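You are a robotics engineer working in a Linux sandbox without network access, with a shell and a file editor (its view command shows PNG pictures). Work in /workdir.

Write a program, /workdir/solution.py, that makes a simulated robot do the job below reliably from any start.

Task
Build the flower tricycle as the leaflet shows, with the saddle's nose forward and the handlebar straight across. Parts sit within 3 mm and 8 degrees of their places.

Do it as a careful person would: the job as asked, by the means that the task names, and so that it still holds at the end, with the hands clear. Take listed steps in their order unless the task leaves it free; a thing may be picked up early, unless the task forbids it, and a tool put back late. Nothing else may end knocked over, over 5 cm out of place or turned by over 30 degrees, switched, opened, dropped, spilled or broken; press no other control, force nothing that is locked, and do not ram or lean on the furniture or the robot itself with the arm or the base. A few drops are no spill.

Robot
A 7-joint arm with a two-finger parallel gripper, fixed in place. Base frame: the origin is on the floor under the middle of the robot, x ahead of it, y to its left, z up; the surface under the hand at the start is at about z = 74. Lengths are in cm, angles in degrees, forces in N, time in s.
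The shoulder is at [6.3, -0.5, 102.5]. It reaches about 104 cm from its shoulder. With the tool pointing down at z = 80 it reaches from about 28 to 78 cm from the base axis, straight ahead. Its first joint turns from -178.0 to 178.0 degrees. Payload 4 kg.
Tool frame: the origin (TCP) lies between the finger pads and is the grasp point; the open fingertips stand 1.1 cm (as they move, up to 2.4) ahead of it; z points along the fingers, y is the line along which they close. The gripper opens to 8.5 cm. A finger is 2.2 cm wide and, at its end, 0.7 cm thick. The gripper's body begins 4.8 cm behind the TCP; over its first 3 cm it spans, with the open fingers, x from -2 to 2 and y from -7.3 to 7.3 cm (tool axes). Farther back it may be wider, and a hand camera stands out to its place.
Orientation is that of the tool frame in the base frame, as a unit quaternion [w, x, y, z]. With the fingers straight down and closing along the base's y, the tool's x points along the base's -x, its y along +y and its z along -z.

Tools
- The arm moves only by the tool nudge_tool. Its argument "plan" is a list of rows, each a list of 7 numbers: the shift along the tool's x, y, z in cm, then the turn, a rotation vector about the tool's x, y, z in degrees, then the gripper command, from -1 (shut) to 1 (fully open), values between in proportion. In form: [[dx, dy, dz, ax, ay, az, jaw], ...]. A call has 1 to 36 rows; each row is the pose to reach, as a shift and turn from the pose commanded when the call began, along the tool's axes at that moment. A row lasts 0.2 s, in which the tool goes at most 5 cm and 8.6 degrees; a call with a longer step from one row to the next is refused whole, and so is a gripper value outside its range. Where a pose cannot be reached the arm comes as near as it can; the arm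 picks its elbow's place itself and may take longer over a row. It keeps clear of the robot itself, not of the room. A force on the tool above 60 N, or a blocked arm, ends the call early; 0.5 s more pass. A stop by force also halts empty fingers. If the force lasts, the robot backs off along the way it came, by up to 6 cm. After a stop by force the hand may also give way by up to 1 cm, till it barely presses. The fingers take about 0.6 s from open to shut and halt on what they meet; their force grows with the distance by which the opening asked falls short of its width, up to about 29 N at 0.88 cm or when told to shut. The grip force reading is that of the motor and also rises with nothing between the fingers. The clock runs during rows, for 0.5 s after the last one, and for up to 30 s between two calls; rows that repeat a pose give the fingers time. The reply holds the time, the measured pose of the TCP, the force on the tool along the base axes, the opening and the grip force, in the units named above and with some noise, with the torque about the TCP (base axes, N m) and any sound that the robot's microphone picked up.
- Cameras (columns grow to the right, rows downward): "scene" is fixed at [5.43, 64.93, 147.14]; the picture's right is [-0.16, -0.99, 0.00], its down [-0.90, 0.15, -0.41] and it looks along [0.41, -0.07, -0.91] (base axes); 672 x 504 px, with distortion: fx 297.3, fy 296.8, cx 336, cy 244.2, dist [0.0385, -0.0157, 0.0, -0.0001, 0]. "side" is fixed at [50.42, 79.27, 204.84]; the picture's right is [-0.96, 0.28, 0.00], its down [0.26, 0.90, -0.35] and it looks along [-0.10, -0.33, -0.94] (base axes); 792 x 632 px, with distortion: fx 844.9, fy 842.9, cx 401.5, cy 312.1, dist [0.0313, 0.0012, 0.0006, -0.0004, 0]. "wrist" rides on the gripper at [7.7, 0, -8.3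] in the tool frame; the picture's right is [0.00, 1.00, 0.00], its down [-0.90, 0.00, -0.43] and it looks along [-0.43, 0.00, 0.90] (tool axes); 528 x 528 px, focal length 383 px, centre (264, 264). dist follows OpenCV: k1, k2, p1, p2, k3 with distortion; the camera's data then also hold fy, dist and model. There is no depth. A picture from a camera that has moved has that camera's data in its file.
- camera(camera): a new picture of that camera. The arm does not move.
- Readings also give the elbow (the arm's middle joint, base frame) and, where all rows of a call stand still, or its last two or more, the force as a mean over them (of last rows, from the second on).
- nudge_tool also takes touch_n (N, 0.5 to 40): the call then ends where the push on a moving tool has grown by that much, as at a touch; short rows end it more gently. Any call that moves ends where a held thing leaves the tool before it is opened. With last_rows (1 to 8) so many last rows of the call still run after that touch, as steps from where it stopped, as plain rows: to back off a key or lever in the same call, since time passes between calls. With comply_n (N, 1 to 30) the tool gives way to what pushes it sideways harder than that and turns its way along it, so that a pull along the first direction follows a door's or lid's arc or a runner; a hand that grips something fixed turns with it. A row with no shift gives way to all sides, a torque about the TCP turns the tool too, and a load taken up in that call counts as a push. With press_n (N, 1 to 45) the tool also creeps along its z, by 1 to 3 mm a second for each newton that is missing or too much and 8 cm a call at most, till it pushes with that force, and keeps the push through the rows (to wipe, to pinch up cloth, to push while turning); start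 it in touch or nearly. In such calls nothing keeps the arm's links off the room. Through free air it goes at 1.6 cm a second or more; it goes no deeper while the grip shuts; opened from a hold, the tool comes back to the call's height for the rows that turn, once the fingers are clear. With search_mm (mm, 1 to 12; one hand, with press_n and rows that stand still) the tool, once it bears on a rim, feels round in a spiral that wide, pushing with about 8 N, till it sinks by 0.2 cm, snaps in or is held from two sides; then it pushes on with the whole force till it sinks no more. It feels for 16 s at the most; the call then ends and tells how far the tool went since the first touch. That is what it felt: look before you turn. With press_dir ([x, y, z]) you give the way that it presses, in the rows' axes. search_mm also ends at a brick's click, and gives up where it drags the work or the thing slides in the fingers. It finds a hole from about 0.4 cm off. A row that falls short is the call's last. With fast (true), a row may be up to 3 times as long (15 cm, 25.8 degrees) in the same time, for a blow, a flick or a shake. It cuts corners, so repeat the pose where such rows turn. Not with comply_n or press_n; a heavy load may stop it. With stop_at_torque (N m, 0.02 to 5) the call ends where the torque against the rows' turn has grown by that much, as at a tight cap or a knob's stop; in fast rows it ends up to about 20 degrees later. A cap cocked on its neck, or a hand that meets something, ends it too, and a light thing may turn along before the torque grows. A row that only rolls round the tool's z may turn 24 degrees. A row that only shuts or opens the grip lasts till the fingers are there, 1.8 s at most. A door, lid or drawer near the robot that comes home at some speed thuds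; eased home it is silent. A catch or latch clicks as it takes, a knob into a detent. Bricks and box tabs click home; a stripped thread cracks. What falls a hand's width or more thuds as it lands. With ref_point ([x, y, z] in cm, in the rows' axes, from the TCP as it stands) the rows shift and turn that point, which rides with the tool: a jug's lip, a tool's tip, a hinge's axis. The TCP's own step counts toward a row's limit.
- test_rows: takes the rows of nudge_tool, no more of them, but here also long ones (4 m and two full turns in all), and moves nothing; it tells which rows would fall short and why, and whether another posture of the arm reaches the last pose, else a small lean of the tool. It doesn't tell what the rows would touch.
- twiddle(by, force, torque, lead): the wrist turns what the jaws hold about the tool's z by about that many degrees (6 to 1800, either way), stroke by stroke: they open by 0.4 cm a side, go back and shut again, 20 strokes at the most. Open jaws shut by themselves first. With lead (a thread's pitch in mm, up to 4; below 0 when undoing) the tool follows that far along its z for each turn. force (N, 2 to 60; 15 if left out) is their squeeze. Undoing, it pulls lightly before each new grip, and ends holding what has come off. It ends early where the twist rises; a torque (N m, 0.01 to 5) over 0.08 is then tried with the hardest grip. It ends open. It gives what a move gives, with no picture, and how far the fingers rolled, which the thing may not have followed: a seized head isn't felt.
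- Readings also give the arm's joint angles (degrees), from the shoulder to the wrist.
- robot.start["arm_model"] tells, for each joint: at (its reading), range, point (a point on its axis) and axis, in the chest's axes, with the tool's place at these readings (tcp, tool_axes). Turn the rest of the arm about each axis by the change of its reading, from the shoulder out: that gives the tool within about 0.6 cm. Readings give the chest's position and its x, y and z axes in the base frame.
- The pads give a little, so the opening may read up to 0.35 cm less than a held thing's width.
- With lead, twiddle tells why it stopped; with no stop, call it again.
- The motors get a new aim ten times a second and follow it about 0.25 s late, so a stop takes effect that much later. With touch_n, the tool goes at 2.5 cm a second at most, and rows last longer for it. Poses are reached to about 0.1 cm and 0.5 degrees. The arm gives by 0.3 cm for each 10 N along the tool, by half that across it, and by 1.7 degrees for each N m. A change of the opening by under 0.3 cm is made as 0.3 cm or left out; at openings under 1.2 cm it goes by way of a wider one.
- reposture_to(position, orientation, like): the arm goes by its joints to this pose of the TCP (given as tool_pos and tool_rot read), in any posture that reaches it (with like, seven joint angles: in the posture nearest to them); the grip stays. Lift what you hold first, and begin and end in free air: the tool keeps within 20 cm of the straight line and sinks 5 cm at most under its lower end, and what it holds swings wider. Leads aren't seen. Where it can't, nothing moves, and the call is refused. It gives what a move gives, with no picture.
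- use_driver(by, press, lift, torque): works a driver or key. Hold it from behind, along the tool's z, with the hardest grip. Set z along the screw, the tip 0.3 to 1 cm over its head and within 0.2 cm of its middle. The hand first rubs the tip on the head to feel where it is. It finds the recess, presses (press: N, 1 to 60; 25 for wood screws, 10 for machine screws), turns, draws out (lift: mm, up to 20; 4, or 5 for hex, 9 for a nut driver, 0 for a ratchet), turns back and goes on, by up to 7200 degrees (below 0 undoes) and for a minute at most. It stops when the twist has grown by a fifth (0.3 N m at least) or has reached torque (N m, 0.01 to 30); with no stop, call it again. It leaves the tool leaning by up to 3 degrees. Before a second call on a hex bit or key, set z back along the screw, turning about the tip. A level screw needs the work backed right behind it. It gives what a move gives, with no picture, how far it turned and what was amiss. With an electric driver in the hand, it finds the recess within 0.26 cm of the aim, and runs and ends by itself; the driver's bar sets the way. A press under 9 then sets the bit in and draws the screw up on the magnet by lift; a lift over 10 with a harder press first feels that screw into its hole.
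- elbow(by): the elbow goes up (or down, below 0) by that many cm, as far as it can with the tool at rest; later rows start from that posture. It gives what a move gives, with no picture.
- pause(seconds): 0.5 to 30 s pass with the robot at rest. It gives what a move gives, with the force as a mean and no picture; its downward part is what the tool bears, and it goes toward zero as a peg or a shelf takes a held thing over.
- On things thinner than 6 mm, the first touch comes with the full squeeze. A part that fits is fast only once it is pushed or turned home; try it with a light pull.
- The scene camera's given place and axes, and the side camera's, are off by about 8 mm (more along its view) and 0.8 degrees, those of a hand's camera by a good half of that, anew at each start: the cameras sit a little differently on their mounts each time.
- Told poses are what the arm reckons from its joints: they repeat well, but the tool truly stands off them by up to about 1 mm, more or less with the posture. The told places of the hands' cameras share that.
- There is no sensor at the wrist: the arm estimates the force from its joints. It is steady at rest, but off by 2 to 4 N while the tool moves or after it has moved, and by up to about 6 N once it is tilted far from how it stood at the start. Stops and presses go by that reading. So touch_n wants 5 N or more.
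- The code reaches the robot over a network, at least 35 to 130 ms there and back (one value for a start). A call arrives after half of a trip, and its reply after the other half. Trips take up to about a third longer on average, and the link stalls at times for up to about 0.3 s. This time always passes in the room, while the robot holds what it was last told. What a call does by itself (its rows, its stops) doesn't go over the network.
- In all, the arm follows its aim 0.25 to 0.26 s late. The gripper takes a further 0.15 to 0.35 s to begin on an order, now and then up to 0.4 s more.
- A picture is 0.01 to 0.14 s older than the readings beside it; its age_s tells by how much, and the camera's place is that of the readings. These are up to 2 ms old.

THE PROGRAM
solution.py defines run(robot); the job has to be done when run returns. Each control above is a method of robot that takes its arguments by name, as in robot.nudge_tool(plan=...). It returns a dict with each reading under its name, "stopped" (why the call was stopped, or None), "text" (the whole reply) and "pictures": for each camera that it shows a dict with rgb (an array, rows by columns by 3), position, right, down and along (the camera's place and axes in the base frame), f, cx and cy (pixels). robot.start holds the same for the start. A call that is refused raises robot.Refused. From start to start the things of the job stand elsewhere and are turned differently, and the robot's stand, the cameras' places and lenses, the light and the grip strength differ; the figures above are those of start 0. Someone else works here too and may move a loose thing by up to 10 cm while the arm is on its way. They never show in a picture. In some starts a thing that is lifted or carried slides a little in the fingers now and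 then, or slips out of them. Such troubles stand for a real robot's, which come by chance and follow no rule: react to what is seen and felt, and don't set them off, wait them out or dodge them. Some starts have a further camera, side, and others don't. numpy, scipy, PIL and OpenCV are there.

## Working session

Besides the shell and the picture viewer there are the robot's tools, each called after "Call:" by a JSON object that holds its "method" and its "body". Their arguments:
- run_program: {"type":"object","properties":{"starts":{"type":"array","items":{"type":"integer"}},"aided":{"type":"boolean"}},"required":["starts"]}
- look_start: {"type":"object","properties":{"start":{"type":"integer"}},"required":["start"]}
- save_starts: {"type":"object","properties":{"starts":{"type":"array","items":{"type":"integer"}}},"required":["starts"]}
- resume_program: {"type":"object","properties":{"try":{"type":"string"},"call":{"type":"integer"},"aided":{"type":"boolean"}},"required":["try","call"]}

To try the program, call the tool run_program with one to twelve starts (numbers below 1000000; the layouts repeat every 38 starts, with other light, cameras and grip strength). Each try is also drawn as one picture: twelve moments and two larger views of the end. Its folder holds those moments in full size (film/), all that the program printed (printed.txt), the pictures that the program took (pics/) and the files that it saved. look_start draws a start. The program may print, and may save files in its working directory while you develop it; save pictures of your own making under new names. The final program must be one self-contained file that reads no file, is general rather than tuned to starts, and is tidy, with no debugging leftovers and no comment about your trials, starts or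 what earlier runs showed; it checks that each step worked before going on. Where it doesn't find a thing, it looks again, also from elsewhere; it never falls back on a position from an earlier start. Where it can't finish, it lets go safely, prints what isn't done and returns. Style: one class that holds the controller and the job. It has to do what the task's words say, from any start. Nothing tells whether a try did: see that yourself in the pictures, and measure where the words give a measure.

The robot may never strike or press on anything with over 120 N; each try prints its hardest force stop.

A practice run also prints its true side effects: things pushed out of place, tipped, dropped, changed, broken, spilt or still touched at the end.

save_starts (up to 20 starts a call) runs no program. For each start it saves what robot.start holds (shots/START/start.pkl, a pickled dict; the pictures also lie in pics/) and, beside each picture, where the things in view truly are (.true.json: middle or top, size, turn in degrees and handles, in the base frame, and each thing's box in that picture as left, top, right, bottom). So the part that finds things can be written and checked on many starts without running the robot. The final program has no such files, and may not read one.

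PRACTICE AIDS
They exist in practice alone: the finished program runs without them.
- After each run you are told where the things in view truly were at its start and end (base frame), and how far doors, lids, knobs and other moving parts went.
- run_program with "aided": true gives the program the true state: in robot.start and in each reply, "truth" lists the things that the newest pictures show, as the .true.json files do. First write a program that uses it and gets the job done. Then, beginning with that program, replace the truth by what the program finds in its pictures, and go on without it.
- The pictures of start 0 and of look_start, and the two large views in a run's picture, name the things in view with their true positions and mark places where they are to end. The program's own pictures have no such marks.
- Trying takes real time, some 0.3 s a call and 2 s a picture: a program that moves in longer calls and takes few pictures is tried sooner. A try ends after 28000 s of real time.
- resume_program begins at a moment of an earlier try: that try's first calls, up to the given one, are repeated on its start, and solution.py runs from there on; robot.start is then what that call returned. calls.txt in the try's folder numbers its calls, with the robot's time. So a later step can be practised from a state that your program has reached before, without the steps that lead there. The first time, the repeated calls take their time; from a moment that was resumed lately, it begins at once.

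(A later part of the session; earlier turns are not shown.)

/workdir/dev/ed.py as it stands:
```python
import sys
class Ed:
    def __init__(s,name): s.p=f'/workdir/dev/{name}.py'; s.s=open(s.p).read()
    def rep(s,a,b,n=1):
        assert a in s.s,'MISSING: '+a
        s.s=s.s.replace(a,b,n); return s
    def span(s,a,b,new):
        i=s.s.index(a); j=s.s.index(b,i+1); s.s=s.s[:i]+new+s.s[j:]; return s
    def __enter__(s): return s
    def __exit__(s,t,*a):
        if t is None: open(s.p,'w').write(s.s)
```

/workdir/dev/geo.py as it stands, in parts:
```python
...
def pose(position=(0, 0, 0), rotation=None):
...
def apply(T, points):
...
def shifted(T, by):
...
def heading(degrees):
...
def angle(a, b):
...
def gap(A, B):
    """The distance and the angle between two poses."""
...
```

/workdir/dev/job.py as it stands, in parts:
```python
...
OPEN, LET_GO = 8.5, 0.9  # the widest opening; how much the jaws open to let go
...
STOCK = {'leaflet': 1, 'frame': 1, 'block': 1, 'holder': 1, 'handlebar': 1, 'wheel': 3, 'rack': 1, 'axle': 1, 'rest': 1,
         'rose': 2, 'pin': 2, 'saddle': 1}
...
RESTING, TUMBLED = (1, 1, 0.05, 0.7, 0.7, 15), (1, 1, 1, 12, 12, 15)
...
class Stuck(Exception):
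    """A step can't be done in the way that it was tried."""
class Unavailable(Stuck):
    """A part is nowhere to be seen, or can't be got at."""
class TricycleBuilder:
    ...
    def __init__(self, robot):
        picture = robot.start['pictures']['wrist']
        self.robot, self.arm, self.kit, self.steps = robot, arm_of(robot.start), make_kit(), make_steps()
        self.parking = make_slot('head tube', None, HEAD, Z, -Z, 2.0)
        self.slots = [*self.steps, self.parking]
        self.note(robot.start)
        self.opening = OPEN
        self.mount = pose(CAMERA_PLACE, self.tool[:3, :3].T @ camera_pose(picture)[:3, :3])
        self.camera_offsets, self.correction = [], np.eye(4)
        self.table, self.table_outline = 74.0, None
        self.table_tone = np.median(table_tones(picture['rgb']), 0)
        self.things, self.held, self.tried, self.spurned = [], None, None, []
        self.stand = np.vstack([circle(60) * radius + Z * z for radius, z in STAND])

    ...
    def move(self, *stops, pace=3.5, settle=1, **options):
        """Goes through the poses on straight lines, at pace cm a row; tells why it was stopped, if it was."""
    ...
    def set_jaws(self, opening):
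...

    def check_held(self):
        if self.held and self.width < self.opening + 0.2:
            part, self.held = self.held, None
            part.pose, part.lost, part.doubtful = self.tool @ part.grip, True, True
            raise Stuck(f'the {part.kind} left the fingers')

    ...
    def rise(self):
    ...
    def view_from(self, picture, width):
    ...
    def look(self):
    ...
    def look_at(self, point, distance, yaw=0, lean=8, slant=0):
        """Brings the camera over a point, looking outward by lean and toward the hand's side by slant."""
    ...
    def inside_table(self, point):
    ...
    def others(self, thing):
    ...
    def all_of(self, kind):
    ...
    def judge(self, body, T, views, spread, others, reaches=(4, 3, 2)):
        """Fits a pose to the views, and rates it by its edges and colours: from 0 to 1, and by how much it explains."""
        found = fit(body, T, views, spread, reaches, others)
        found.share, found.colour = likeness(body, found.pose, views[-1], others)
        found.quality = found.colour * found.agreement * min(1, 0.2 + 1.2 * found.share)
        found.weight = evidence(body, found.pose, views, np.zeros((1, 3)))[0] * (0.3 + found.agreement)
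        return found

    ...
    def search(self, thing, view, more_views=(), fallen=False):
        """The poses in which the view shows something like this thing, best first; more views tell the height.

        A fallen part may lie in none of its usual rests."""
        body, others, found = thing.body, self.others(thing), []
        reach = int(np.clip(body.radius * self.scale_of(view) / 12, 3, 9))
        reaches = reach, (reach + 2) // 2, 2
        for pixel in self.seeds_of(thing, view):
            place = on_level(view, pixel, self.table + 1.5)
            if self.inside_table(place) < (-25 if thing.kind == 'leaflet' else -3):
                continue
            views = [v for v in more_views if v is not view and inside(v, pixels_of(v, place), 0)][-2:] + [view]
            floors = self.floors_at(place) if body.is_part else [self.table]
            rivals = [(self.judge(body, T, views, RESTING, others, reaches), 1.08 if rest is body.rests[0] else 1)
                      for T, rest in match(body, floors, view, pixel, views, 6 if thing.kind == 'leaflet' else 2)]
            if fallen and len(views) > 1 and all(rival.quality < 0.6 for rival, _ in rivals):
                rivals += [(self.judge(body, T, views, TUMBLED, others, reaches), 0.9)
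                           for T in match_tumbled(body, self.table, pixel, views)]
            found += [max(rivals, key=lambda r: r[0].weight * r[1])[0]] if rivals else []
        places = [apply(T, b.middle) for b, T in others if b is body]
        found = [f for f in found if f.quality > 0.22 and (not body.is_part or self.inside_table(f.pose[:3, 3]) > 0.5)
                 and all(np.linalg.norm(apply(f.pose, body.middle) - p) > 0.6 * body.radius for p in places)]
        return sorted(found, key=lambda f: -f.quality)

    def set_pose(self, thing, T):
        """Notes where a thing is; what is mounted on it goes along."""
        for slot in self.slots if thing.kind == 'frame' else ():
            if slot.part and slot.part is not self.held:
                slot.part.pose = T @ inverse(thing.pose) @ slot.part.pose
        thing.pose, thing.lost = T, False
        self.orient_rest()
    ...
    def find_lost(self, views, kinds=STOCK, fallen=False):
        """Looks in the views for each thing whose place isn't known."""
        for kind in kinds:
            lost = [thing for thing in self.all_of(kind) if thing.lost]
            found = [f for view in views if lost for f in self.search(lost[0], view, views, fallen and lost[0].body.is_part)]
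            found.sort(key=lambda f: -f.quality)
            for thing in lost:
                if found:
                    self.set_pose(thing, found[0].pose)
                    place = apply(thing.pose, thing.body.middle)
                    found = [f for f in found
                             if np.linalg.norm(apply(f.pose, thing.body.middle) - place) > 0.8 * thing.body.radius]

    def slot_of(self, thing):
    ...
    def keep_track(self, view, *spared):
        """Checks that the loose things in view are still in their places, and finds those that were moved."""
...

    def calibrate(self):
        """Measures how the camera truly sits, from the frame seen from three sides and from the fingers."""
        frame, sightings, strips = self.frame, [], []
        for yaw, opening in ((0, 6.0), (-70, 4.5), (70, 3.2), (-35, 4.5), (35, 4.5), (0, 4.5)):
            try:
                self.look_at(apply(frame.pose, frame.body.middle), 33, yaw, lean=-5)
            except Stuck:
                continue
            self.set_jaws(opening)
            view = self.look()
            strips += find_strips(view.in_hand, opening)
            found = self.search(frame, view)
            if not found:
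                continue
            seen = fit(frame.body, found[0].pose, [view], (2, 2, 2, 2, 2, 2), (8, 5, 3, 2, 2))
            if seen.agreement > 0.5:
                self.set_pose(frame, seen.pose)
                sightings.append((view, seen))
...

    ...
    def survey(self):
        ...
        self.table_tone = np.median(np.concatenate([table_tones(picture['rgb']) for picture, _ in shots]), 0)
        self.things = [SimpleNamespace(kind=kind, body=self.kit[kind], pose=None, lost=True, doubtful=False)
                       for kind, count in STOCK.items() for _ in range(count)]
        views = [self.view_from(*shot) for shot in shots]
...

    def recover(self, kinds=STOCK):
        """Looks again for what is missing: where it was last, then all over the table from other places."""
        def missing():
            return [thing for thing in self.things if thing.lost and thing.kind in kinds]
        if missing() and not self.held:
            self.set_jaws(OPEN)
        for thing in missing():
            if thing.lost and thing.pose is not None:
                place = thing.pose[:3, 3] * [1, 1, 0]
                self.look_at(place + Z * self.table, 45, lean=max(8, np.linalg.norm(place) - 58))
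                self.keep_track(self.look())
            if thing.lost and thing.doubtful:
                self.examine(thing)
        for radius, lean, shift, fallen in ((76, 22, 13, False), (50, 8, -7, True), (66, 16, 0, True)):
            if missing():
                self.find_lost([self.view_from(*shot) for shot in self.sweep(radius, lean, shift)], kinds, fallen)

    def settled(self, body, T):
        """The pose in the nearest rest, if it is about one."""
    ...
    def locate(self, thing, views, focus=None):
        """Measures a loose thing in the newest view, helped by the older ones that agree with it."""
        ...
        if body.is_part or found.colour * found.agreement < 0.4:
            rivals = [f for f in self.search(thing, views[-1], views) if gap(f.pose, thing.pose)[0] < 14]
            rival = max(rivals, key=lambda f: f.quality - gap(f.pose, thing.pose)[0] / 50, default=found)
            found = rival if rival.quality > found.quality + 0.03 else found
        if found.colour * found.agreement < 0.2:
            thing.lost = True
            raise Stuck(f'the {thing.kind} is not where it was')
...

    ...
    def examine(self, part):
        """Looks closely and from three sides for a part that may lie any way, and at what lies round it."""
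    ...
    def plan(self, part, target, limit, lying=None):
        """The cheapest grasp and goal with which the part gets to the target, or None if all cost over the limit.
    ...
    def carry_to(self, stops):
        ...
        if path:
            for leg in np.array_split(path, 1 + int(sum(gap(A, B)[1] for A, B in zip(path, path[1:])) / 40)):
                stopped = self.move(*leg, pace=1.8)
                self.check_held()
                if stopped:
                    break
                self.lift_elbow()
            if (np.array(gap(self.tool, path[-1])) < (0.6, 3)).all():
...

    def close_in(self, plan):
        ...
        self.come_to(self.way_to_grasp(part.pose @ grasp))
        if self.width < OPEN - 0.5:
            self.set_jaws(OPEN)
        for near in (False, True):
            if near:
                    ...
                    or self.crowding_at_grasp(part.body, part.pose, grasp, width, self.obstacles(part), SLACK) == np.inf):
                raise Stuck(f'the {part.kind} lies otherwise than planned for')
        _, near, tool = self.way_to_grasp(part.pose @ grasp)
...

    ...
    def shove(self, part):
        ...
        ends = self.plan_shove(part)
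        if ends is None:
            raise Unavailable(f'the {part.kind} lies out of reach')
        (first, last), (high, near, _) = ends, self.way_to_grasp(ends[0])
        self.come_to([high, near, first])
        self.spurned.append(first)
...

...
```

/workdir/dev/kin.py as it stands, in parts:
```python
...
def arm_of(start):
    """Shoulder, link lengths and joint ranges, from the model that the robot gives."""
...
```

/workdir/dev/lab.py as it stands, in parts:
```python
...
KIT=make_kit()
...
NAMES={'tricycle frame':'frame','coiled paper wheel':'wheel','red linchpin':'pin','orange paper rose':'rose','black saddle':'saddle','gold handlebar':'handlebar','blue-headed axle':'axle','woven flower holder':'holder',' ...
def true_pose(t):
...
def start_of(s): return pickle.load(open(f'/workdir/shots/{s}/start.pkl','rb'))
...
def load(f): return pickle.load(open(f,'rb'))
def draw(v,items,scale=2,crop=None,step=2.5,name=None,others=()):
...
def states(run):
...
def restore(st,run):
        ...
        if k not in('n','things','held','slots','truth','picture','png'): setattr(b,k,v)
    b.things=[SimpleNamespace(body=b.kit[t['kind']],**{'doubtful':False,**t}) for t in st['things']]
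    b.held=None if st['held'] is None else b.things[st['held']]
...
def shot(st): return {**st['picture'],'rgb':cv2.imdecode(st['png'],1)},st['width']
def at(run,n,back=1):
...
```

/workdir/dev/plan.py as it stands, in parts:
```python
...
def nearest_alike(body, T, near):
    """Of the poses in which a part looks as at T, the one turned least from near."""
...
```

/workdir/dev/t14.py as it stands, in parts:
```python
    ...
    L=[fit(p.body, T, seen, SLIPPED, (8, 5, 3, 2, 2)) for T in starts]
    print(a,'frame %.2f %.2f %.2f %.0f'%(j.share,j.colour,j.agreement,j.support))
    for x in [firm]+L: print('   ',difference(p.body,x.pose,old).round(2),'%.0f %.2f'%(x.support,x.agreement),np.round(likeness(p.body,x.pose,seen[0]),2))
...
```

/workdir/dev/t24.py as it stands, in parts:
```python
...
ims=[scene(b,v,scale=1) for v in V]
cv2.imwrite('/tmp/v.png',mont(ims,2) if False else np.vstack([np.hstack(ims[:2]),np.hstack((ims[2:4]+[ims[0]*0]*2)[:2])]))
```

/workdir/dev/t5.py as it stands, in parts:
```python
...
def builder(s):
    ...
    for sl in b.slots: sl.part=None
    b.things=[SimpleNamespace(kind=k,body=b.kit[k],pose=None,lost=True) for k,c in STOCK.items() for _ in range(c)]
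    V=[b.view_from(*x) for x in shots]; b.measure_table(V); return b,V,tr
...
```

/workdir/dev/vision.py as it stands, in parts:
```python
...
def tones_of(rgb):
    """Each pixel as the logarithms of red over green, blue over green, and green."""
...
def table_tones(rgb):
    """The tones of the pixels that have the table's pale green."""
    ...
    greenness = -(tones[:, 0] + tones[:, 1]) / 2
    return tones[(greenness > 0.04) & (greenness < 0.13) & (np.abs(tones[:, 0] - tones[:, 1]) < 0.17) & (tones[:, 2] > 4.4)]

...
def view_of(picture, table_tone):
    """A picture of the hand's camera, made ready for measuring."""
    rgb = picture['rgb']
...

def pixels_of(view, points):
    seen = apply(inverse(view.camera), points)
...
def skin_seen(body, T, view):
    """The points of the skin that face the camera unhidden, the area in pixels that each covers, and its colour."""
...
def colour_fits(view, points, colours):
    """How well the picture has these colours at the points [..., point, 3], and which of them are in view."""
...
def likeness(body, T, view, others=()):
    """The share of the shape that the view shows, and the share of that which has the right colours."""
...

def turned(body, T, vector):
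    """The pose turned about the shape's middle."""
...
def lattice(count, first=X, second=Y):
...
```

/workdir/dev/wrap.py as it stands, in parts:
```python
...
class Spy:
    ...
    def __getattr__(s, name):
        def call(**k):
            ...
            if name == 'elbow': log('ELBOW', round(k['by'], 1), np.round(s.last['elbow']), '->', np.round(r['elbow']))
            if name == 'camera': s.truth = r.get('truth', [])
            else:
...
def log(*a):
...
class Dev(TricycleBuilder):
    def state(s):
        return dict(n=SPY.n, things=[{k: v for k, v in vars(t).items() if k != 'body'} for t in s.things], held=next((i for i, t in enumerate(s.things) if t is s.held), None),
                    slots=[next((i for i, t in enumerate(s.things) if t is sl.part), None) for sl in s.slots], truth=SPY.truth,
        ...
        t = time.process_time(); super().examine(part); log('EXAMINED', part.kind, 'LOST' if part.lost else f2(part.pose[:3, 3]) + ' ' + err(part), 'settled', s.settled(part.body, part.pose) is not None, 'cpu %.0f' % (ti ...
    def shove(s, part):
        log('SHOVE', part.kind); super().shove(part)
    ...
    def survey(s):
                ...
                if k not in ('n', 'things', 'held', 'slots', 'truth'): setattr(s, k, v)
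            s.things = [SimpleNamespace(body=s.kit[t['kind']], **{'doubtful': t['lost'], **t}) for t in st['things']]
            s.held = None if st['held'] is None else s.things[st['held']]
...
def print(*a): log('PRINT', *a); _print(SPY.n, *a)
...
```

View /workdir/start0/pics/000_scene.png

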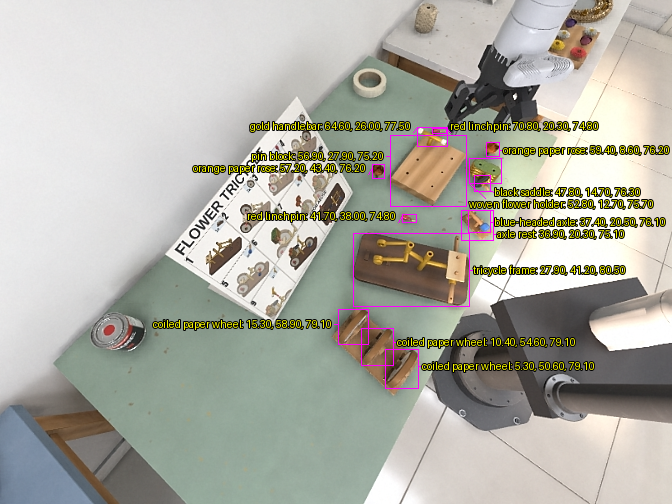

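```bash
cd /workdir; export OMP_NUM_THREADS=1 OPENBLAS_NUM_THREADS=1; cat > /tmp/a.py <<'E'
exec(open('/workdir/dev/lab.py').read())
import json
P=[];O=[]
for s in range(38):
    st=start_of(s); arm=arm_of(st); 
    tr={}
    for f in glob.glob(f'/workdir/shots/{s}/pics/*.true.json'):
        j=json.load(open(f)); j=j if isinstance(j,list) else j.get('things',j)
        for t in j: tr[(t['name'],tuple(t['centre']) if 'centre' in t else tuple(t['top']))]=t
    for (n,c),t in tr.items():
        d=np.hypot(*(np.array(c[:2])-arm.shoulder[:2]))
        (P if NAMES.get(n) in KIT and KIT[NAMES[n]].is_part else O).append((round(d,1),s,n))
print(sorted(P)[-12:]); 
for n in set(o[2] for o in O): print(n,sorted(o[:2] for o in O if o[2]==n)[:4],len([o for o in O if o[2]==n]))
p=st['pictures']['scene']; print({k:v for k,v in p.items() if k!='rgb'})
E
python3 /tmp/a.py
```

```text
[(np.float64(78.3), 29, 'red linchpin'), (np.float64(78.4), 16, 'red linchpin'), (np.float64(78.5), 37, 'woven flower holder'), (np.float64(78.7), 22, 'black saddle'), (np.float64(78.7), 27, 'black saddle'), (np.float64(79.2), 2, 'orange paper rose'), (np.float64(79.7), 31, 'orange paper rose'), (np.float64(80.8), 29, 'gold handlebar'), (np.float64(81.3), 1, 'orange paper rose'), (np.float64(86.4), 36, 'orange paper rose'), (np.float64(90.2), 25, 'orange paper rose'), (np.float64(90.4), 28, 'black saddle')]
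wheel stand [(np.float64(36.3), 12), (np.float64(43.9), 6), (np.float64(43.9), 11), (np.float64(43.9), 15)] 19
axle rest [(np.float64(28.5), 18), (np.float64(33.4), 4), (np.float64(35.2), 15), (np.float64(36.7), 33)] 26
tricycle frame [(np.float64(35.8), 11), (np.float64(37.1), 18), (np.float64(38.6), 15), (np.float64(38.7), 33)] 38
leaflet [(np.float64(69.8), 18), (np.float64(70.8), 13), (np.float64(71.6), 12), (np.float64(72.1), 11)] 13
pin block [(np.float64(52.6), 33), (np.float64(53.2), 15), (np.float64(53.7), 4), (np.float64(55.7), 7)] 19
{'position': array([ 21.98,  64.43, 147.22]), 'right': array([-0.999,  0.038,  0.   ]), 'down': array([ 0.032,  0.834, -0.551]), 'along': array([-0.021, -0.55 , -0.835]), 'f': 258.9, 'cx': 336.0, 'cy': 244.2, 'fy': 258.4, 'dist': array([ 0.038, -0.016,  0.   , -0.   ,  0.   ]), 'model': 'radial', 'age_s': 0.027}
```

```bash
cd /workdir; export OMP_NUM_THREADS=1 OPENBLAS_NUM_THREADS=1; cat > dev/t26.py <<'E'
exec(open('/workdir/dev/lab.py').read())
import json
def fixed_view(picture):
    lens = np.array([[picture['f'], 0, picture['cx']], [0, picture.get('fy', picture['f']), picture['cy']], [0, 0, 1]])
    plain = lens.copy(); plain[1,1]=picture['f']
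    rgb = cv2.undistort(picture['rgb'], lens, np.array(picture.get('dist', np.zeros(5))), None, plain)
    return view_of({**picture, 'rgb': rgb}, np.median(table_tones(rgb), 0))
def shares(view,things):
    shifts=lattice(7)*0.35; bare=[]
    for b,T in things:
        points, areas, _ = skin_seen(b, T, view)
        fits, shown = colour_fits(view, points + shifts[:, None], np.full(len(points), 'table'))
        bare.append((shown & (fits>0.8)) @ areas / areas.sum())
    bare=np.array(bare); k=bare.sum(0).argmin(); return bare[:,k],shifts[k]
rnd=np.random.default_rng(0); ims=[]
for s in range(38):
    st=start_of(s); tr={}
    for f in glob.glob(f'/workdir/shots/{s}/pics/*.true.json'):
        j=json.load(open(f)); j=j if isinstance(j,list) else j.get('things',j)
        for t in j: tr[(t['name'],tuple(t['centre']))]=t
    L=[true_pose(t) for t in tr.values() if t['name'] in NAMES]; L=[(k,T) for k,T in L if T is not None]
    t0=time.time(); v=fixed_view(st['pictures']['scene']); th=[(KIT[k],T) for k,T in L]
    sh,d=shares(v,th); dt=time.time()-t0; i=[k for k,_ in L].index('frame'); mv=[]
    for dist in (2,3,5,8):
        th2=list(th); th2[i]=(th[i][0],shifted(th[i][1],dist*heading(rnd.uniform(0,360)))); mv.append(shares(v,th2)[0][i])
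    print(s,'%.1fs'%dt,d[:2].round(1),'frame %.2f'%sh[i],np.round(mv,2),*[f'{k}:{x:.2f}' for (k,_),x in zip(L,sh) if x>0.25 or (x>0.08 and KIT[k].radius>6)],'tab',len(table_tones(v.rgb)))
    if s in(0,5,11,20): ims.append(np.dstack([v.colours['table']]*3)//2+v.rgb[...,::-1]//2)
cv2.imwrite('/tmp/v.png',np.vstack([np.hstack(ims[:2]),np.hstack(ims[2:])]))
E
rm -f /tmp/v.png; python3 dev/t26.py
```

```text
0 0.2s [0.7 0.7] frame 0.01 [0.05 0.18 0.34 0.53] tab 5433
1 0.2s [-1.   0.4] frame 0.05 [0.09 0.12 0.41 0.5 ] tab 3565
2 0.2s [-1.4  0. ] frame 0.00 [0.13 0.11 0.17 0.44] tab 4802
3 0.2s [-0.7 -1.4] frame 0.01 [0.11 0.16 0.26 0.3 ] tab 6343
4 0.2s [0.  1.8] frame 0.01 [0.06 0.19 0.32 0.29] tab 4230
5 0.2s [ 0.  -0.4] frame 0.01 [0.11 0.21 0.35 0.58] tab 4694
6 0.2s [-0.7 -0.4] frame 0.00 [0.08 0.21 0.33 0.53] tab 6923
7 0.2s [0.4 1.4] frame 0.01 [0.07 0.09 0.22 0.55] tab 2524
8 0.2s [-2.4  0.7] frame 0.03 [0.18 0.17 0.37 0.48] rose:0.38 handlebar:0.39 tab 4330
9 0.2s [-1. -1.] frame 0.00 [0.14 0.13 0.26 0.25] tab 7659
10 0.2s [-1.  -1.4] frame 0.01 [0.11 0.19 0.27 0.53] pin:0.31 tab 5294
11 0.2s [0.4 0.7] frame 0.00 [0.12 0.22 0.09 0.54] tab 5332
12 0.2s [0.7 0. ] frame 0.03 [0.11 0.17 0.27 0.32] wheel:0.29 tab 4617
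13 0.2s [-2.1 -0.7] frame 0.05 [0.03 0.17 0.31 0.48] tab 4306
14 0.1s [-1.   0.7] frame 0.02 [0.12 0.16 0.21 0.54] rack:0.08 tab 1984
15 0.2s [-1.   0.4] frame 0.00 [0.14 0.14 0.34 0.49] tab 3851
16 0.2s [ 0.7 -0.7] frame 0.01 [0.1  0.18 0.34 0.49] tab 6462
17 0.2s [-1.4  2.4] frame 0.09 [0.22 0.17 0.24 0.45] frame:0.09 rose:0.50 handlebar:0.35 tab 5794
18 0.2s [ 0.  -0.4] frame 0.01 [0.11 0.21 0.32 0.48] tab 3009
19 0.2s [-1.   0.4] frame 0.01 [0.15 0.19 0.27 0.31] tab 7636
20 0.2s [ 0.7 -1. ] frame 0.00 [0.11 0.18 0.34 0.4 ] tab 5276
21 0.2s [1.8 0.4] frame 0.00 [0.11 0.21 0.32 0.44] tab 6970
22 0.2s [ 0.4 -0.4] frame 0.01 [0.13 0.16 0.26 0.33] tab 1170
23 0.2s [0.4 1.4] frame 0.01 [0.17 0.25 0.39 0.61] tab 1425
24 0.2s [-0.7  0.7] frame 0.06 [0.11 0.16 0.28 0.52] tab 3384
25 0.2s [-0.7  1. ] frame 0.02 [0.15 0.23 0.29 0.48] tab 8033
26 0.2s [-0.4  0.7] frame 0.01 [0.12 0.25 0.31 0.31] tab 5200
27 0.2s [ 0.  -0.7] frame 0.01 [0.14 0.2  0.33 0.53] tab 7491
28 0.2s [-0.7  0.4] frame 0.01 [0.1  0.13 0.28 0.5 ] tab 5516
29 0.2s [-1.  0.] frame 0.01 [0.07 0.19 0.23 0.5 ] tab 5471
30 0.2s [-0.4  1. ] frame 0.00 [0.13 0.21 0.35 0.4 ] tab 8138
31 0.2s [-0.7  0. ] frame 0.05 [0.19 0.26 0.18 0.56] tab 5342
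32 0.1s [0.  1.4] frame 0.03 [0.13 0.23 0.36 0.55] rack:0.09 tab 6195
33 0.2s [1.8 0.7] frame 0.00 [0.07 0.17 0.32 0.29] tab 5125
34 0.2s [-0.4  1.4] frame 0.04 [0.08 0.22 0.26 0.29] tab 5502
35 0.2s [-0.7  0.7] frame 0.02 [0.13 0.19 0.25 0.12] tab 1383
36 0.2s [-1.  -1.4] frame 0.04 [0.13 0.18 0.28 0.42] tab 2065
37 0.2s [ 2.4 -1. ] frame 0.00 [0.06 0.16 0.26 0.37] tab 4339
```

View /tmp/v.png

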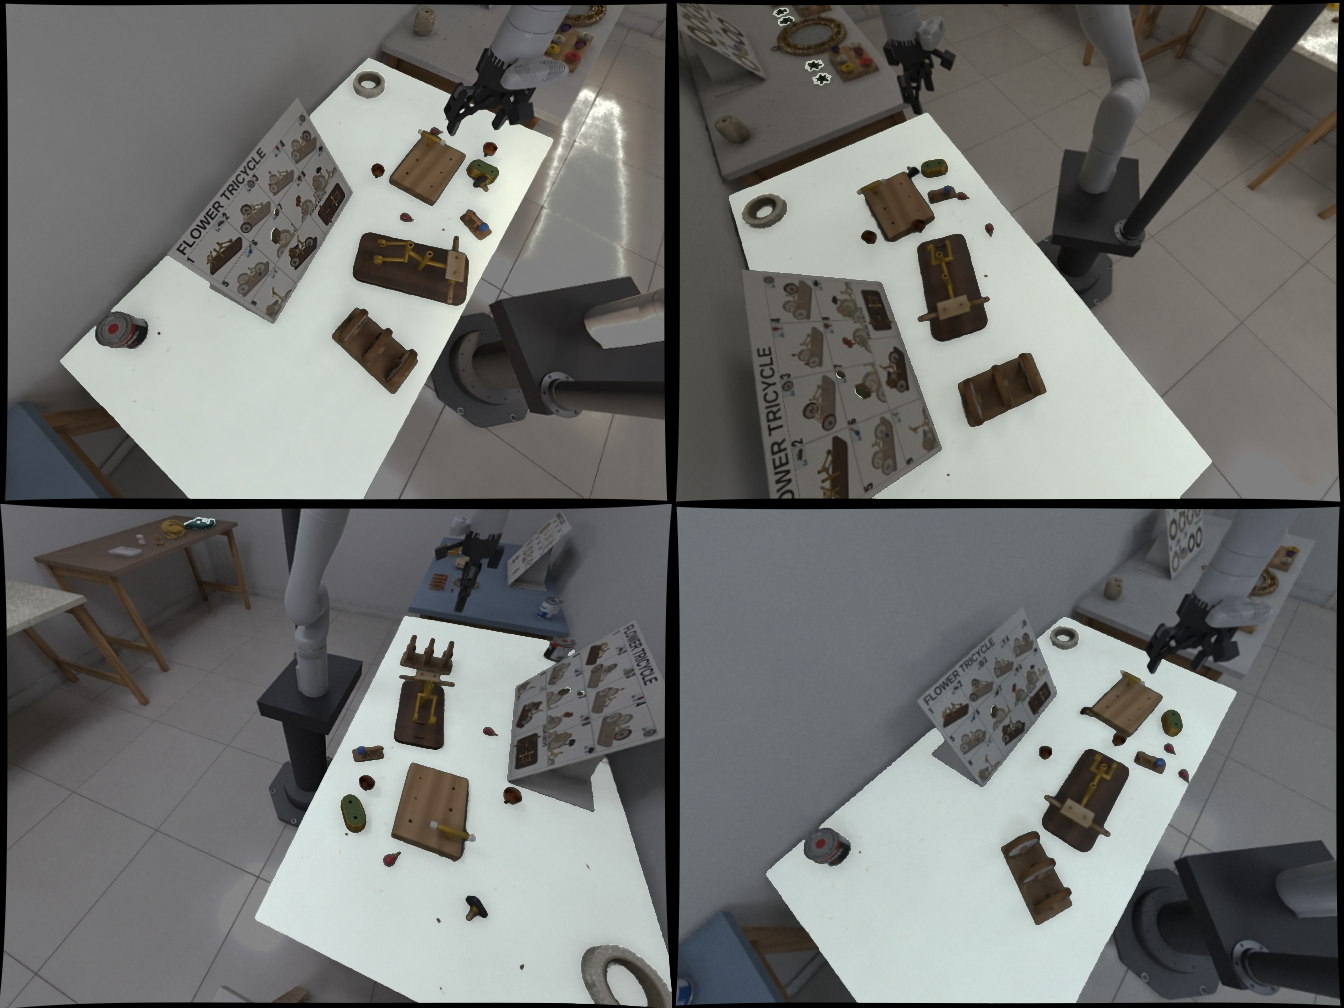

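```bash
cd /workdir; export OMP_NUM_THREADS=1 OPENBLAS_NUM_THREADS=1; cat > /tmp/a.py <<'E'
exec(open('/workdir/dev/lab.py').read())
def mode(rgb):
    t=tones_of(rgb)[::4,::4].reshape(-1,3); T=table_tones(rgb)
    if not len(T): return None
    m=m0=np.median(T,0)
    for _ in range(4):
        k=(np.abs(t-m)<[0.05,0.05,0.35]).all(1); m=np.median(t[k],0)
    return -(m[0]+m[1])/2,m[0]-m[1],m[2],len(T)/k.sum(),*np.abs(m-m0)
for cam in ('wrist','scene'):
    A=np.array([m for s in range(38) if (m:=mode(start_of(s)['pictures'][cam]['rgb'])) is not None])
    print(cam,len(A),'\n min',A.min(0),'\n max',A.max(0),'\n mean',A.mean(0),'\n sd',A.std(0))
A=[]
for r in sorted(glob.glob('/workdir/runs/02[1-4]*')):
    S=states(r.split('/')[-1]); A.append(mode(shot(S[0])[0]['rgb']))
A=np.array(A);print('runs',len(A),'\n min',A.min(0),'\n max',A.max(0),'\n mean',A.mean(0),'\n sd',A.std(0))
E
python3 /tmp/a.py
```

```text
wrist 38 
 min [ 0.068 -0.123  5.011  1.017  0.     0.     0.001] 
 max [0.115 0.09  5.429 1.328 0.004 0.005 0.033] 
 mean [ 0.09  -0.013  5.207  1.066  0.001  0.001  0.005] 
 sd [0.011 0.055 0.124 0.075 0.001 0.001 0.007]
scene 38 
 min [ 0.062 -0.122  4.967  1.024  0.     0.     0.001] 
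 max [0.117 0.082 5.338 1.644 0.023 0.017 0.094] 
 mean [ 0.091 -0.015  5.152  1.089  0.001  0.001  0.007] 
 sd [0.01  0.047 0.081 0.108 0.004 0.003 0.015]
runs 24 
 min [ 0.069 -0.091  4.949  1.005  0.     0.     0.   ] 
 max [0.107 0.092 5.297 1.245 0.003 0.004 0.011] 
 mean [ 0.088 -0.011  5.118  1.045  0.     0.     0.003] 
 sd [0.011 0.049 0.099 0.048 0.001 0.001 0.002]
```

```bash
cd /workdir/dev; python3 - <<'E'
from ed import Ed
with Ed('vision') as e:
    e.rep("(greenness < 0.13) & (np.abs(tones[:, 0] - tones[:, 1]) < 0.17)","(greenness < 0.14) & (np.abs(tones[:, 0] - tones[:, 1]) < 0.2)")
    e.rep('''    """A picture of the hand's camera, made ready for measuring."""''','''    """A picture without distortion, made ready for measuring."""''')
    e.rep('''def pixels_of(view, points):''','''def undistorted(picture):
    lens, plain = (np.array([[picture['f'], 0, picture['cx']], [0, focal, picture['cy']], [0, 0, 1]])
                   for focal in (picture.get('fy', picture['f']), picture['f']))
    return {**picture, 'rgb': cv2.undistort(picture['rgb'], lens, np.array(picture.get('dist', np.zeros(5))), None, plain)}


def pixels_of(view, points):''')
    e.rep('''def turned(body, T, vector):''','''def bare_shares(view, things):
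    """For each (shape, pose) pair, the share of it in whose place the view shows the bare table.

    The camera's place is only roughly known, so the things are shifted together to where they fit best."""
    shifts, shares = lattice(9) * 0.35, []
    for body, T in things:
        points, areas, _ = skin_seen(body, T, view)
        fits, shown = colour_fits(view, points + shifts[:, None], np.full(len(points), 'table'))
        shares.append((shown & (fits > 0.8)) @ areas / areas.sum())
    return np.array(shares)[:, (np.array([body.radius for body, _ in things]) @ shares).argmin()]


def turned(body, T, vector):''')
with Ed('job') as e:
    e.rep("self.things, self.held, self.tried, self.spurned = [], None, None, []","self.things, self.held, self.tried, self.spurned, self.doubted = [], None, None, [], []")
    e.rep('''        places = [apply(T, b.middle) for b, T in others if b is body]
        found = [f for f in found if f.quality > 0.22 and (not body.is_part or self.inside_table(f.pose[:3, 3]) > 0.5)
                 and all(np.linalg.norm(apply(f.pose, body.middle) - p) > 0.6 * body.radius for p in places)]
        return sorted(found, key=lambda f: -f.quality)
''','''        places = [apply(T, b.middle) for b, T in others if b is body]
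        found = [f for f in found if f.quality > 0.22 and (not body.is_part or self.inside_table(f.pose[:3, 3]) > 0.5)
                 and all(np.linalg.norm(apply(f.pose, body.middle) - p) > 0.6 * body.radius for p in places)]
        return sorted(found, key=self.credit, reverse=True)

    def credit(self, found):
        """The quality of a find, less where it is beyond the arm's reach or where nothing could be taken before."""
        place = found.pose[:2, 3]
        beyond = np.linalg.norm(place - self.arm.shoulder[:2]) - 90
        return found.quality * np.clip(1 - beyond / 20, 0.4, 1) * 0.5 ** sum(math.dist(place, p) < 6 for p in self.doubted)
''')
    e.rep("found.share, found.colour = likeness(body, found.pose, views[-1], others)","found.view, (found.share, found.colour) = views[-1], likeness(body, found.pose, views[-1], others)")
    e.rep('''            found.sort(key=lambda f: -f.quality)
            for thing in lost:
                if found:
                    self.set_pose(thing, found[0].pose)
''','''            found.sort(key=self.credit, reverse=True)
            for thing in lost:
                if found:
                    thing.found_in = found[0].view
                    self.set_pose(thing, found[0].pose)
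''')
    e.rep("pose=None, lost=True, doubtful=False)\n                       for kind","pose=None, lost=True, doubtful=False, found_in=None,\n                                       surprises=0) for kind")
    e.rep('''            rivals = [f for f in self.search(thing, views[-1], views) if gap(f.pose, thing.pose)[0] < 14]
            rival = max(rivals, key=lambda f: f.quality - gap(f.pose, thing.pose)[0] / 50, default=found)
            found = rival if rival.quality > found.quality + 0.03 else found
''','''            rivals = [f for f in self.search(thing, views[-1], views) if gap(f.pose, thing.pose)[0] < 14]
            rival = max(rivals, key=lambda f: f.quality - gap(f.pose, thing.pose)[0] / 50, default=found)
            earlier = [1 + likeness(body, f.pose, thing.found_in or views[-1])[1] for f in (found, rival)]
            found = rival if rival.quality * earlier[1] > (found.quality + 0.03) * earlier[0] else found
''')
    e.rep('''    def calibrate(self):''','''    def glance(self):
        """Tells from the fixed camera whether all loose things are still in their places, and notes those that aren't."""
        picture = undistorted(self.robot.camera(camera='scene')['pictures']['scene'])
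        tones, things = table_tones(picture['rgb']), [t for t in self.things if not (t.lost or t is self.held or self.slot_of(t))]
        if len(tones) > 100:
            shares = bare_shares(view_of(picture, np.median(tones, 0)), [(t.body, t.pose) for t in things])
            for thing, share in zip(things, shares):
                thing.lost = share > 0.1 + 2 / thing.body.radius ** 1.4
        return not any(thing.lost for thing in things)

    def calibrate(self):''')
    e.rep('''            for leg in np.array_split(path, 1 + int(sum(gap(A, B)[1] for A, B in zip(path, path[1:])) / 40)):
                stopped = self.move(*leg, pace=1.8)
                self.check_held()
                if stopped:
                    break
''','''            for k, leg in enumerate(np.array_split(path, 1 + int(sum(gap(A, B)[1] for A, B in zip(path, path[1:])) / 40))):
                stopped = k % 2 == 0 and not self.glance() or self.move(*leg, pace=1.8)
                self.check_held()
                if stopped:
                    break
''')
    e.rep('''                raise Stuck(f'the {part.kind} lies otherwise than planned for')''','''                part.surprises += 1
                self.spurned += [plan.lying @ grasp] * (part.surprises > 2)
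                raise Stuck(f'the {part.kind} lies otherwise than planned for')''')
    e.rep('''        if ends is None:
            raise Unavailable(f'the {part.kind} lies out of reach')''','''        if ends is None:
            self.doubted.append(part.pose[:2, 3])
            part.lost, part.pose, part.doubtful = True, None, False
            raise Unavailable(f'what looks like a {part.kind} lies out of reach')''')
E
grep -n "radius" geo.py | head; cd ..; python3 - <<'E'
exec(open('/workdir/dev/lab.py').read())
print({k:(round(b.radius,1),round(0.1+2/b.radius**1.4,2)) for k,b in KIT.items()})
E
grep -n "\.pose" dev/job.py | grep -n "lost" | head -20
```

```text
116:    """A turned piece; the profile lists (place along the axis, radius)."""
122:def rod(a, b, radius, colour, count=16):
124:    return lathe([(0, radius), (np.linalg.norm(along), radius)], colour, a, along, count)
135:def rounded(half_x, half_y, radius, steps=6):
137:    return [np.array([sx * (half_x - radius), sy * (half_y - radius)]) + radius * heading(90 * (k + s / steps))[:2]
141:def hole(at, axis, radius, colour='hole', count=16):
144:    rim = apply(T, circle(count) * radius)
157:        radius=np.linalg.norm(corners - middle, axis=1).max(),
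178:    near = to_middle @ to_middle - (rays @ to_middle) ** 2 < body.radius ** 2
{'frame': (np.float64(16.2), np.float64(0.14)), 'wheel': (np.float64(4.5), np.float64(0.34)), 'saddle': (np.float64(2.8), np.float64(0.56)), 'rack': (np.float64(10.1), np.float64(0.18)), 'rest': (np.float64(4.6), np.float64(0.34)), 'leaflet': (np.float64(26.6), np.float64(0.12)), 'pin': (np.float64(2.1), np.float64(0.83)), 'axle': (np.float64(3.6), np.float64(0.44)), 'rose': (np.float64(2.5), np.float64(0.64)), 'holder': (np.float64(4.3), np.float64(0.36)), 'handlebar': (np.float64(5.2), np.float64(0.3)), 'block': (np.float64(12.3), np.float64(0.16))}
1:87:            part.pose, part.lost, part.doubtful = self.tool @ part.grip, True, True
3:264:        return [(t.body, t.pose) for t in self.things if not (t is thing or t is self.held or t.lost)]
11:337:        thing.pose, thing.lost = T, False
12:343:        if not (rest.lost or axle.lost) and gap(rest.pose, axle.pose)[0] < 3.5 and rest.pose[:3, 0] @ axle.pose[:3, 2] < 0:
28:455:            if thing.lost and thing.pose is not None:
90:1013:            part.lost, part.pose, part.doubtful = True, None, False
```

```bash
cd /workdir/dev; export OMP_NUM_THREADS=1 OPENBLAS_NUM_THREADS=1; python3 - <<'E'
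from ed import Ed
with Ed('job') as e:
    e.rep("thing.lost = share > 0.1 + 2 / thing.body.radius ** 1.4","thing.lost = bool(share > (0.14 if thing.body.radius > 8 else 0.8))")
    e.rep('''            earlier = [1 + likeness(body, f.pose, thing.found_in or views[-1])[1] for f in (found, rival)]
            found = rival if rival.quality * earlier[1] > (found.quality + 0.03) * earlier[0] else found
''','''            before, rival_before = (likeness(body, f.pose, thing.found_in or views[-1])[1] for f in (found, rival))
            confirmed = body.is_part and found.colour > 0.7 and before > rival_before + 0.3
            found = rival if rival.quality > found.quality + 0.03 and not confirmed else found
''')
    e.span('''    def recover(self, kinds=STOCK):''','''        for radius, lean, shift, fallen in''','''    def recover(self, kinds=STOCK):
        """Looks again for what is missing where it was last; and for these kinds, all over the table from other places."""
        def missing():
            return [thing for thing in self.things if thing.lost and thing.kind in kinds]
        for thing in missing() if self.held else self.things:
            if thing.lost and thing.pose is not None:
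                place = thing.pose[:3, 3] * [1, 1, 0]
                with contextlib.suppress(Stuck):
                    self.look_at(place + Z * self.table, 45, lean=max(8, np.linalg.norm(place) - 58))
                    self.clear_view()
                    self.keep_track(self.look())
            if thing.lost and thing.doubtful and thing.kind in kinds:
                self.examine(thing)
''')
    e.rep('''            if missing():
                self.find_lost([self.view_from(*shot) for shot in self.sweep''','''            if missing():
                self.rise()
                self.clear_view()
                self.find_lost([self.view_from(*shot) for shot in self.sweep''')
    e.rep('''    def check_held(self):''','''    def clear_view(self):
        """Gets empty fingers out of the camera's way."""
        if not self.held and self.width < OPEN - 0.5:
            self.set_jaws(OPEN)

    def check_held(self):''')
    e.rep('''        if self.width < OPEN - 0.5:
            self.set_jaws(OPEN)
        for near in''','''        self.clear_view()
        for near in''')
    e.rep('''                self.set_jaws(OPEN)
                views.append(self.look())
                self.keep_track(views[-1])
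                if (not''','''                self.clear_view()
                views.append(self.look())
                self.keep_track(views[-1])
                if (not''')
s=open('wrap.py').read()
s=s.replace("if k != 'body'}","if k not in ('body', 'found_in')}").replace("**{'doubtful': t['lost'], **t}","**{'doubtful': t['lost'], 'found_in': None, 'surprises': 0, **t}")
s=s.replace("            if name == 'camera': s.truth = r.get('truth', [])","            if name == 'camera': s.truth = r.get('truth', []) if k['camera'] == 'wrist' else s.truth")
s=s.replace("    def shove(s, part):","""    def glance(s):
        L = [t for t in s.things if t.lost]; r = super().glance()
        log('glance' if r else 'GLANCE MOVED ' + ' '.join(t.kind for t in s.things if t.lost and not any(t is l for l in L))); return r
    def shove(s, part):""")
open('wrap.py','w').write(s)
s=open('lab.py').read(); s=s.replace("**{'doubtful':False,**t}","**{'doubtful':False,'found_in':None,'surprises':0,**t}"); open('lab.py','w').write(s)
s=open('t5.py').read(); s=s.replace("pose=None,lost=True)","pose=None,lost=True,found_in=None)"); open('t5.py','w').write(s)
E
sed -n '/def recover/,/def settled/p' job.py; grep -n "set_jaws(OPEN)" job.py; cat S; cd ..; python3 dev/t5.py 024_start54 024_start63
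python3 - <<'E'
exec(open('/workdir/dev/lab.py').read())
b,V0,_=at('024_start63',271); b,V,tr=at('024_start63',273)
th=min(b.all_of('rose'),key=lambda t:np.linalg.norm(t.pose[:3,3]-[91,30,76])); th.found_in=V0[-1]; b.locate(th,V); print(th.pose[:3,3],angle(th.pose[:3,2],Z))
S=states('024_start63'); 
for k in range(5):
    b,V,tr=at('024_start63',268); th=min(b.all_of('rose'),key=lambda t:np.linalg.norm(t.pose[:3,3]-[91,30,76]))
    v=b.view_from(*shot(S[k])); th.found_in=v; print(k,likeness(th.body,th.pose,v)); b.locate(th,V); print(th.pose[:3,3],angle(th.pose[:3,2],Z))
E
```

```text
    def recover(self, kinds=STOCK):
        """Looks again for what is missing where it was last; and for these kinds, all over the table from other places."""
        def missing():
            return [thing for thing in self.things if thing.lost and thing.kind in kinds]
        for thing in missing() if self.held else self.things:
            if thing.lost and thing.pose is not None:
                place = thing.pose[:3, 3] * [1, 1, 0]
                with contextlib.suppress(Stuck):
                    self.look_at(place + Z * self.table, 45, lean=max(8, np.linalg.norm(place) - 58))
                    self.clear_view()
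                    self.keep_track(self.look())
            if thing.lost and thing.doubtful and thing.kind in kinds:
                self.examine(thing)
        for radius, lean, shift, fallen in ((76, 22, 13, False), (50, 8, -7, True), (66, 16, 0, True)):
            if missing():
                self.rise()
                self.clear_view()
                self.find_lost([self.view_from(*shot) for shot in self.sweep(radius, lean, shift)], kinds, fallen)

    def settled(self, body, T):
87:            self.set_jaws(OPEN)
#!/bin/sh
# S run : plans, troubles and pushes
grep -E "PLAN|LOW|HIGH|DROP|EXAMINED|SHOVE|MOUNTED|PRINT|REFUSED|END|touch_n': 8|press_n|heard|Error|stopped" /workdir/runs/$1/log.txt | awk -v a=${2:-0} '$1>=a' | sed 's/  */ /g' | cut -d' ' -f1,3- | cut -c1-${3:-260}
024_start54 39.7s saddle:0.4/72(90)/0
024_start63 25.6s wheel:0.6/90(90)/0
[93.656 31.189 75.067] 63.932533626646176
0 (np.float64(0.9999999999999998), np.float64(0.7623727720520017))
[93.797 30.969 75.065] 63.96052677171393
1 (np.float64(0.0), np.float64(0.0))
[93.797 30.969 75.065] 63.96052677171393
2 (np.float64(0.9999999999999998), np.float64(0.7957066033737041))
[93.797 30.969 75.065] 63.96052677171393
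3 (np.float64(0.0), np.float64(0.0))
[93.797 30.969 75.065] 63.96052677171393
4 (np.float64(0.0), np.float64(0.0))
[93.797 30.969 75.065] 63.96052677171393
```

```bash
cd /workdir; export OMP_NUM_THREADS=1 OPENBLAS_NUM_THREADS=1; python3 - <<'E'
exec(open('/workdir/dev/lab.py').read())
S=states('024_start63'); b,V0,_=at('024_start63',271)
b,V,tr=at('024_start63',268); th=min(b.all_of('rose'),key=lambda t:np.linalg.norm(t.pose[:3,3]-[91,30,76]))
print(th.pose[:3,3],V[-1].camera[:3,3]); o=b.others(th)
f=b.judge(th.body,th.pose,V[-1:],RESTING,o,(8,5,3,2,2)); r=b.search(th,V[-1],V)[0]
ims=[]
for v in [b.view_from(*shot(S[0])),b.view_from(*shot(S[2])),V0[-1]]:
    print(v.camera[:3,3],[likeness(th.body,T,v) for T in (th.pose,f.pose,r.pose)])
    ims.append(np.vstack([draw(v,[(th.body,T)],scale=4,crop=80) for T in (f.pose,r.pose)]))
cv2.imwrite('/tmp/v.png',np.hstack(ims))
E
```

```text
[90.876 30.255 76.005] [72.757 25.685 99.49 ]
[ 40.952  29.974 127.66 ] [(np.float64(0.9999999999999998), np.float64(0.7623727720520017)), (np.float64(1.0), np.float64(0.7635667658655066)), (np.float64(1.0), np.float64(0.7514527905273954))]
[ 50.093   8.087 127.6  ] [(np.float64(0.9999999999999998), np.float64(0.7957066033737041)), (np.float64(1.0), np.float64(0.785965022763465)), (np.float64(1.0000000000000004), np.float64(0.7636384904279641))]
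[ 79.758  18.437 104.326] [(np.float64(1.0000000000000002), np.float64(0.8976011280841444)), (np.float64(1.0), np.float64(0.8854702687947753)), (np.float64(1.0000000000000004), np.float64(0.7292450290477165))]
```

View /tmp/v.png

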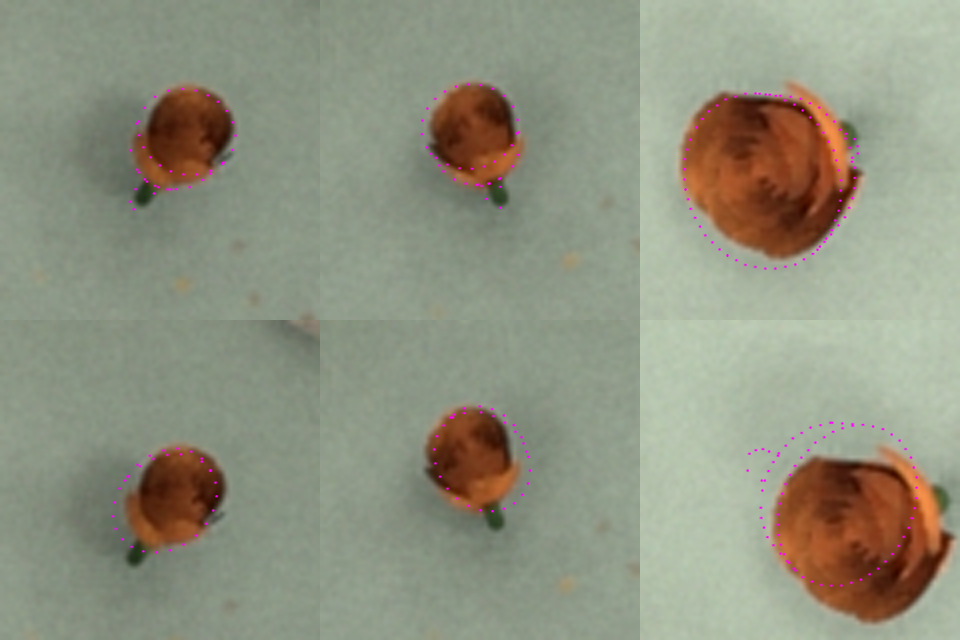

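```bash
cd /workdir; export OMP_NUM_THREADS=1 OPENBLAS_NUM_THREADS=1; cat > dev/t27.py <<'E'
# all first close-in pictures: found vs rival, in the new and in the survey's view
exec(open('/workdir/dev/lab.py').read())
import re
for run in sys.argv[1:]:
    S=states(run); sw=[x for x in S if not x['things']]
    L=[(int(l.split()[0]),l.split()[3]) for l in open(f'/workdir/runs/{run}/log.txt') if re.search(r'locate (rose|pin|saddle|handlebar|holder|axle) 1 ',l)][:12]
    for n,kind in L:
        st=[s for s in S if s['n']<=n][-1]; b=restore(st,run); v=b.view_from(*shot(st)); tr=st['truth']
        c=[t for t in b.all_of(kind) if not t.lost and not b.slot_of(t)]
        if not c: continue
        th=min(c,key=lambda t:np.linalg.norm(pixels_of(v,t.pose[:3,3])-264)); o=b.others(th); s0=b.settled(th.body,th.pose)
        f=b.judge(th.body,th.pose if s0 is None else s0,[v],RESTING,o,(8,5,3,2,2)); R=[r for r in b.search(th,v,[v]) if gap(r.pose,th.pose)[0]<14]
        if not R: continue
        r=max(R,key=lambda r:r.quality-gap(r.pose,th.pose)[0]/50)
        if r.quality<f.quality+0.03: continue
        d=gap(nearest_alike(th.body,r.pose,f.pose),f.pose)
        if d[0]<0.3 and d[1]<10: continue
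        T=[t for t in tr if NAMES.get(t['name'])==kind]
        def e(P):
            if not T: return ''
            c=apply(P,th.body.middle); t=min(T,key=lambda t:np.linalg.norm(c-t['centre'])); return '%.1f/%.0f(%d)'%(np.linalg.norm(c-t['centre']),angle(P[:3,2],Z),t['tilt'])
        V=[b.view_from(*shot(x)) for x in sw]; old=max(V,key=lambda w:b.judge(th.body,th.pose,[w],(0.1,0.1,0.05,1,1,2),o,(2,2)).quality)
        q=[b.judge(th.body,P,[old],(0.1,0.1,0.05,1,1,2),o,(2,2)).quality for P in (f.pose,r.pose)]
        print(run,n,kind,'found q%.2f c%.2f old %.2f'%(f.quality,f.colour,q[0]),e(f.pose),'| rival q%.2f old %.2f'%(r.quality,q[1]),e(r.pose),flush=True)
E
(python3 dev/t27.py 024_start63 024_start54 024_start62 024_start64 024_start65 023_start55 023_start59 > /tmp/o1 &  python3 dev/t27.py 023_start60 023_start61 022_start10 022_start12 022_start3 022_start8 022_start9 > /tmp/o2; wait); cat /tmp/o1 /tmp/o2
```

```text
024_start63 268 rose found q0.47 c0.84 old 0.46 0.2/0(0) | rival q0.66 old 0.25 2.9/64(0)
024_start63 273 rose found q0.54 c0.85 old 0.44 0.2/0(0) | rival q0.67 old 0.24 2.8/64(0)
024_start63 278 rose found q0.48 c0.85 old 0.45 0.2/0(0) | rival q0.64 old 0.16 2.8/64(0)
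024_start63 283 rose found q0.49 c0.83 old 0.43 0.2/0(0) | rival q0.62 old 0.21 2.8/64(0)
024_start63 288 rose found q0.46 c0.84 old 0.48 0.1/0(0) | rival q0.64 old 0.30 2.9/64(0)
024_start63 293 rose found q0.48 c0.84 old 0.45 0.2/0(0) | rival q0.65 old 0.16 2.7/64(0)
024_start63 298 rose found q0.46 c0.84 old 0.45 0.2/0(0) | rival q0.63 old 0.14 2.8/64(0)
024_start62 130 pin found q0.03 c0.20 old 0.00 1.7/90(90) | rival q0.84 old 0.00 0.1/90(90)
023_start55 71 pin found q0.71 c0.87 old 0.78 0.1/0(0) | rival q0.78 old 0.85 0.7/0(0)
023_start59 147 pin found q0.08 c0.39 old 0.00 1.3/90(90) | rival q0.73 old 0.00 0.3/90(90)
023_start60 143 pin found q0.01 c0.09 old 0.00 2.1/90(90) | rival q0.81 old 0.00 0.1/90(90)
023_start61 73 pin found q0.02 c0.21 old 0.01 3.7/90(90) | rival q0.77 old 0.76 0.0/90(90)
022_start8 135 pin found q0.00 c0.04 old 0.00 2.2/90(90) | rival q0.81 old 0.00 0.1/90(90)
022_start9 83 pin found q0.00 c0.07 old 0.00 2.2/90(90) | rival q0.70 old 0.00 0.1/90(90)
022_start9 149 pin found q0.03 c0.20 old 0.00 1.6/90(90) | rival q0.71 old 0.00 0.1/90(90)
022_start9 306 rose found q0.01 c0.24 old 0.00 2.9/128(180) | rival q0.52 old 0.00 0.1/180(180)
```

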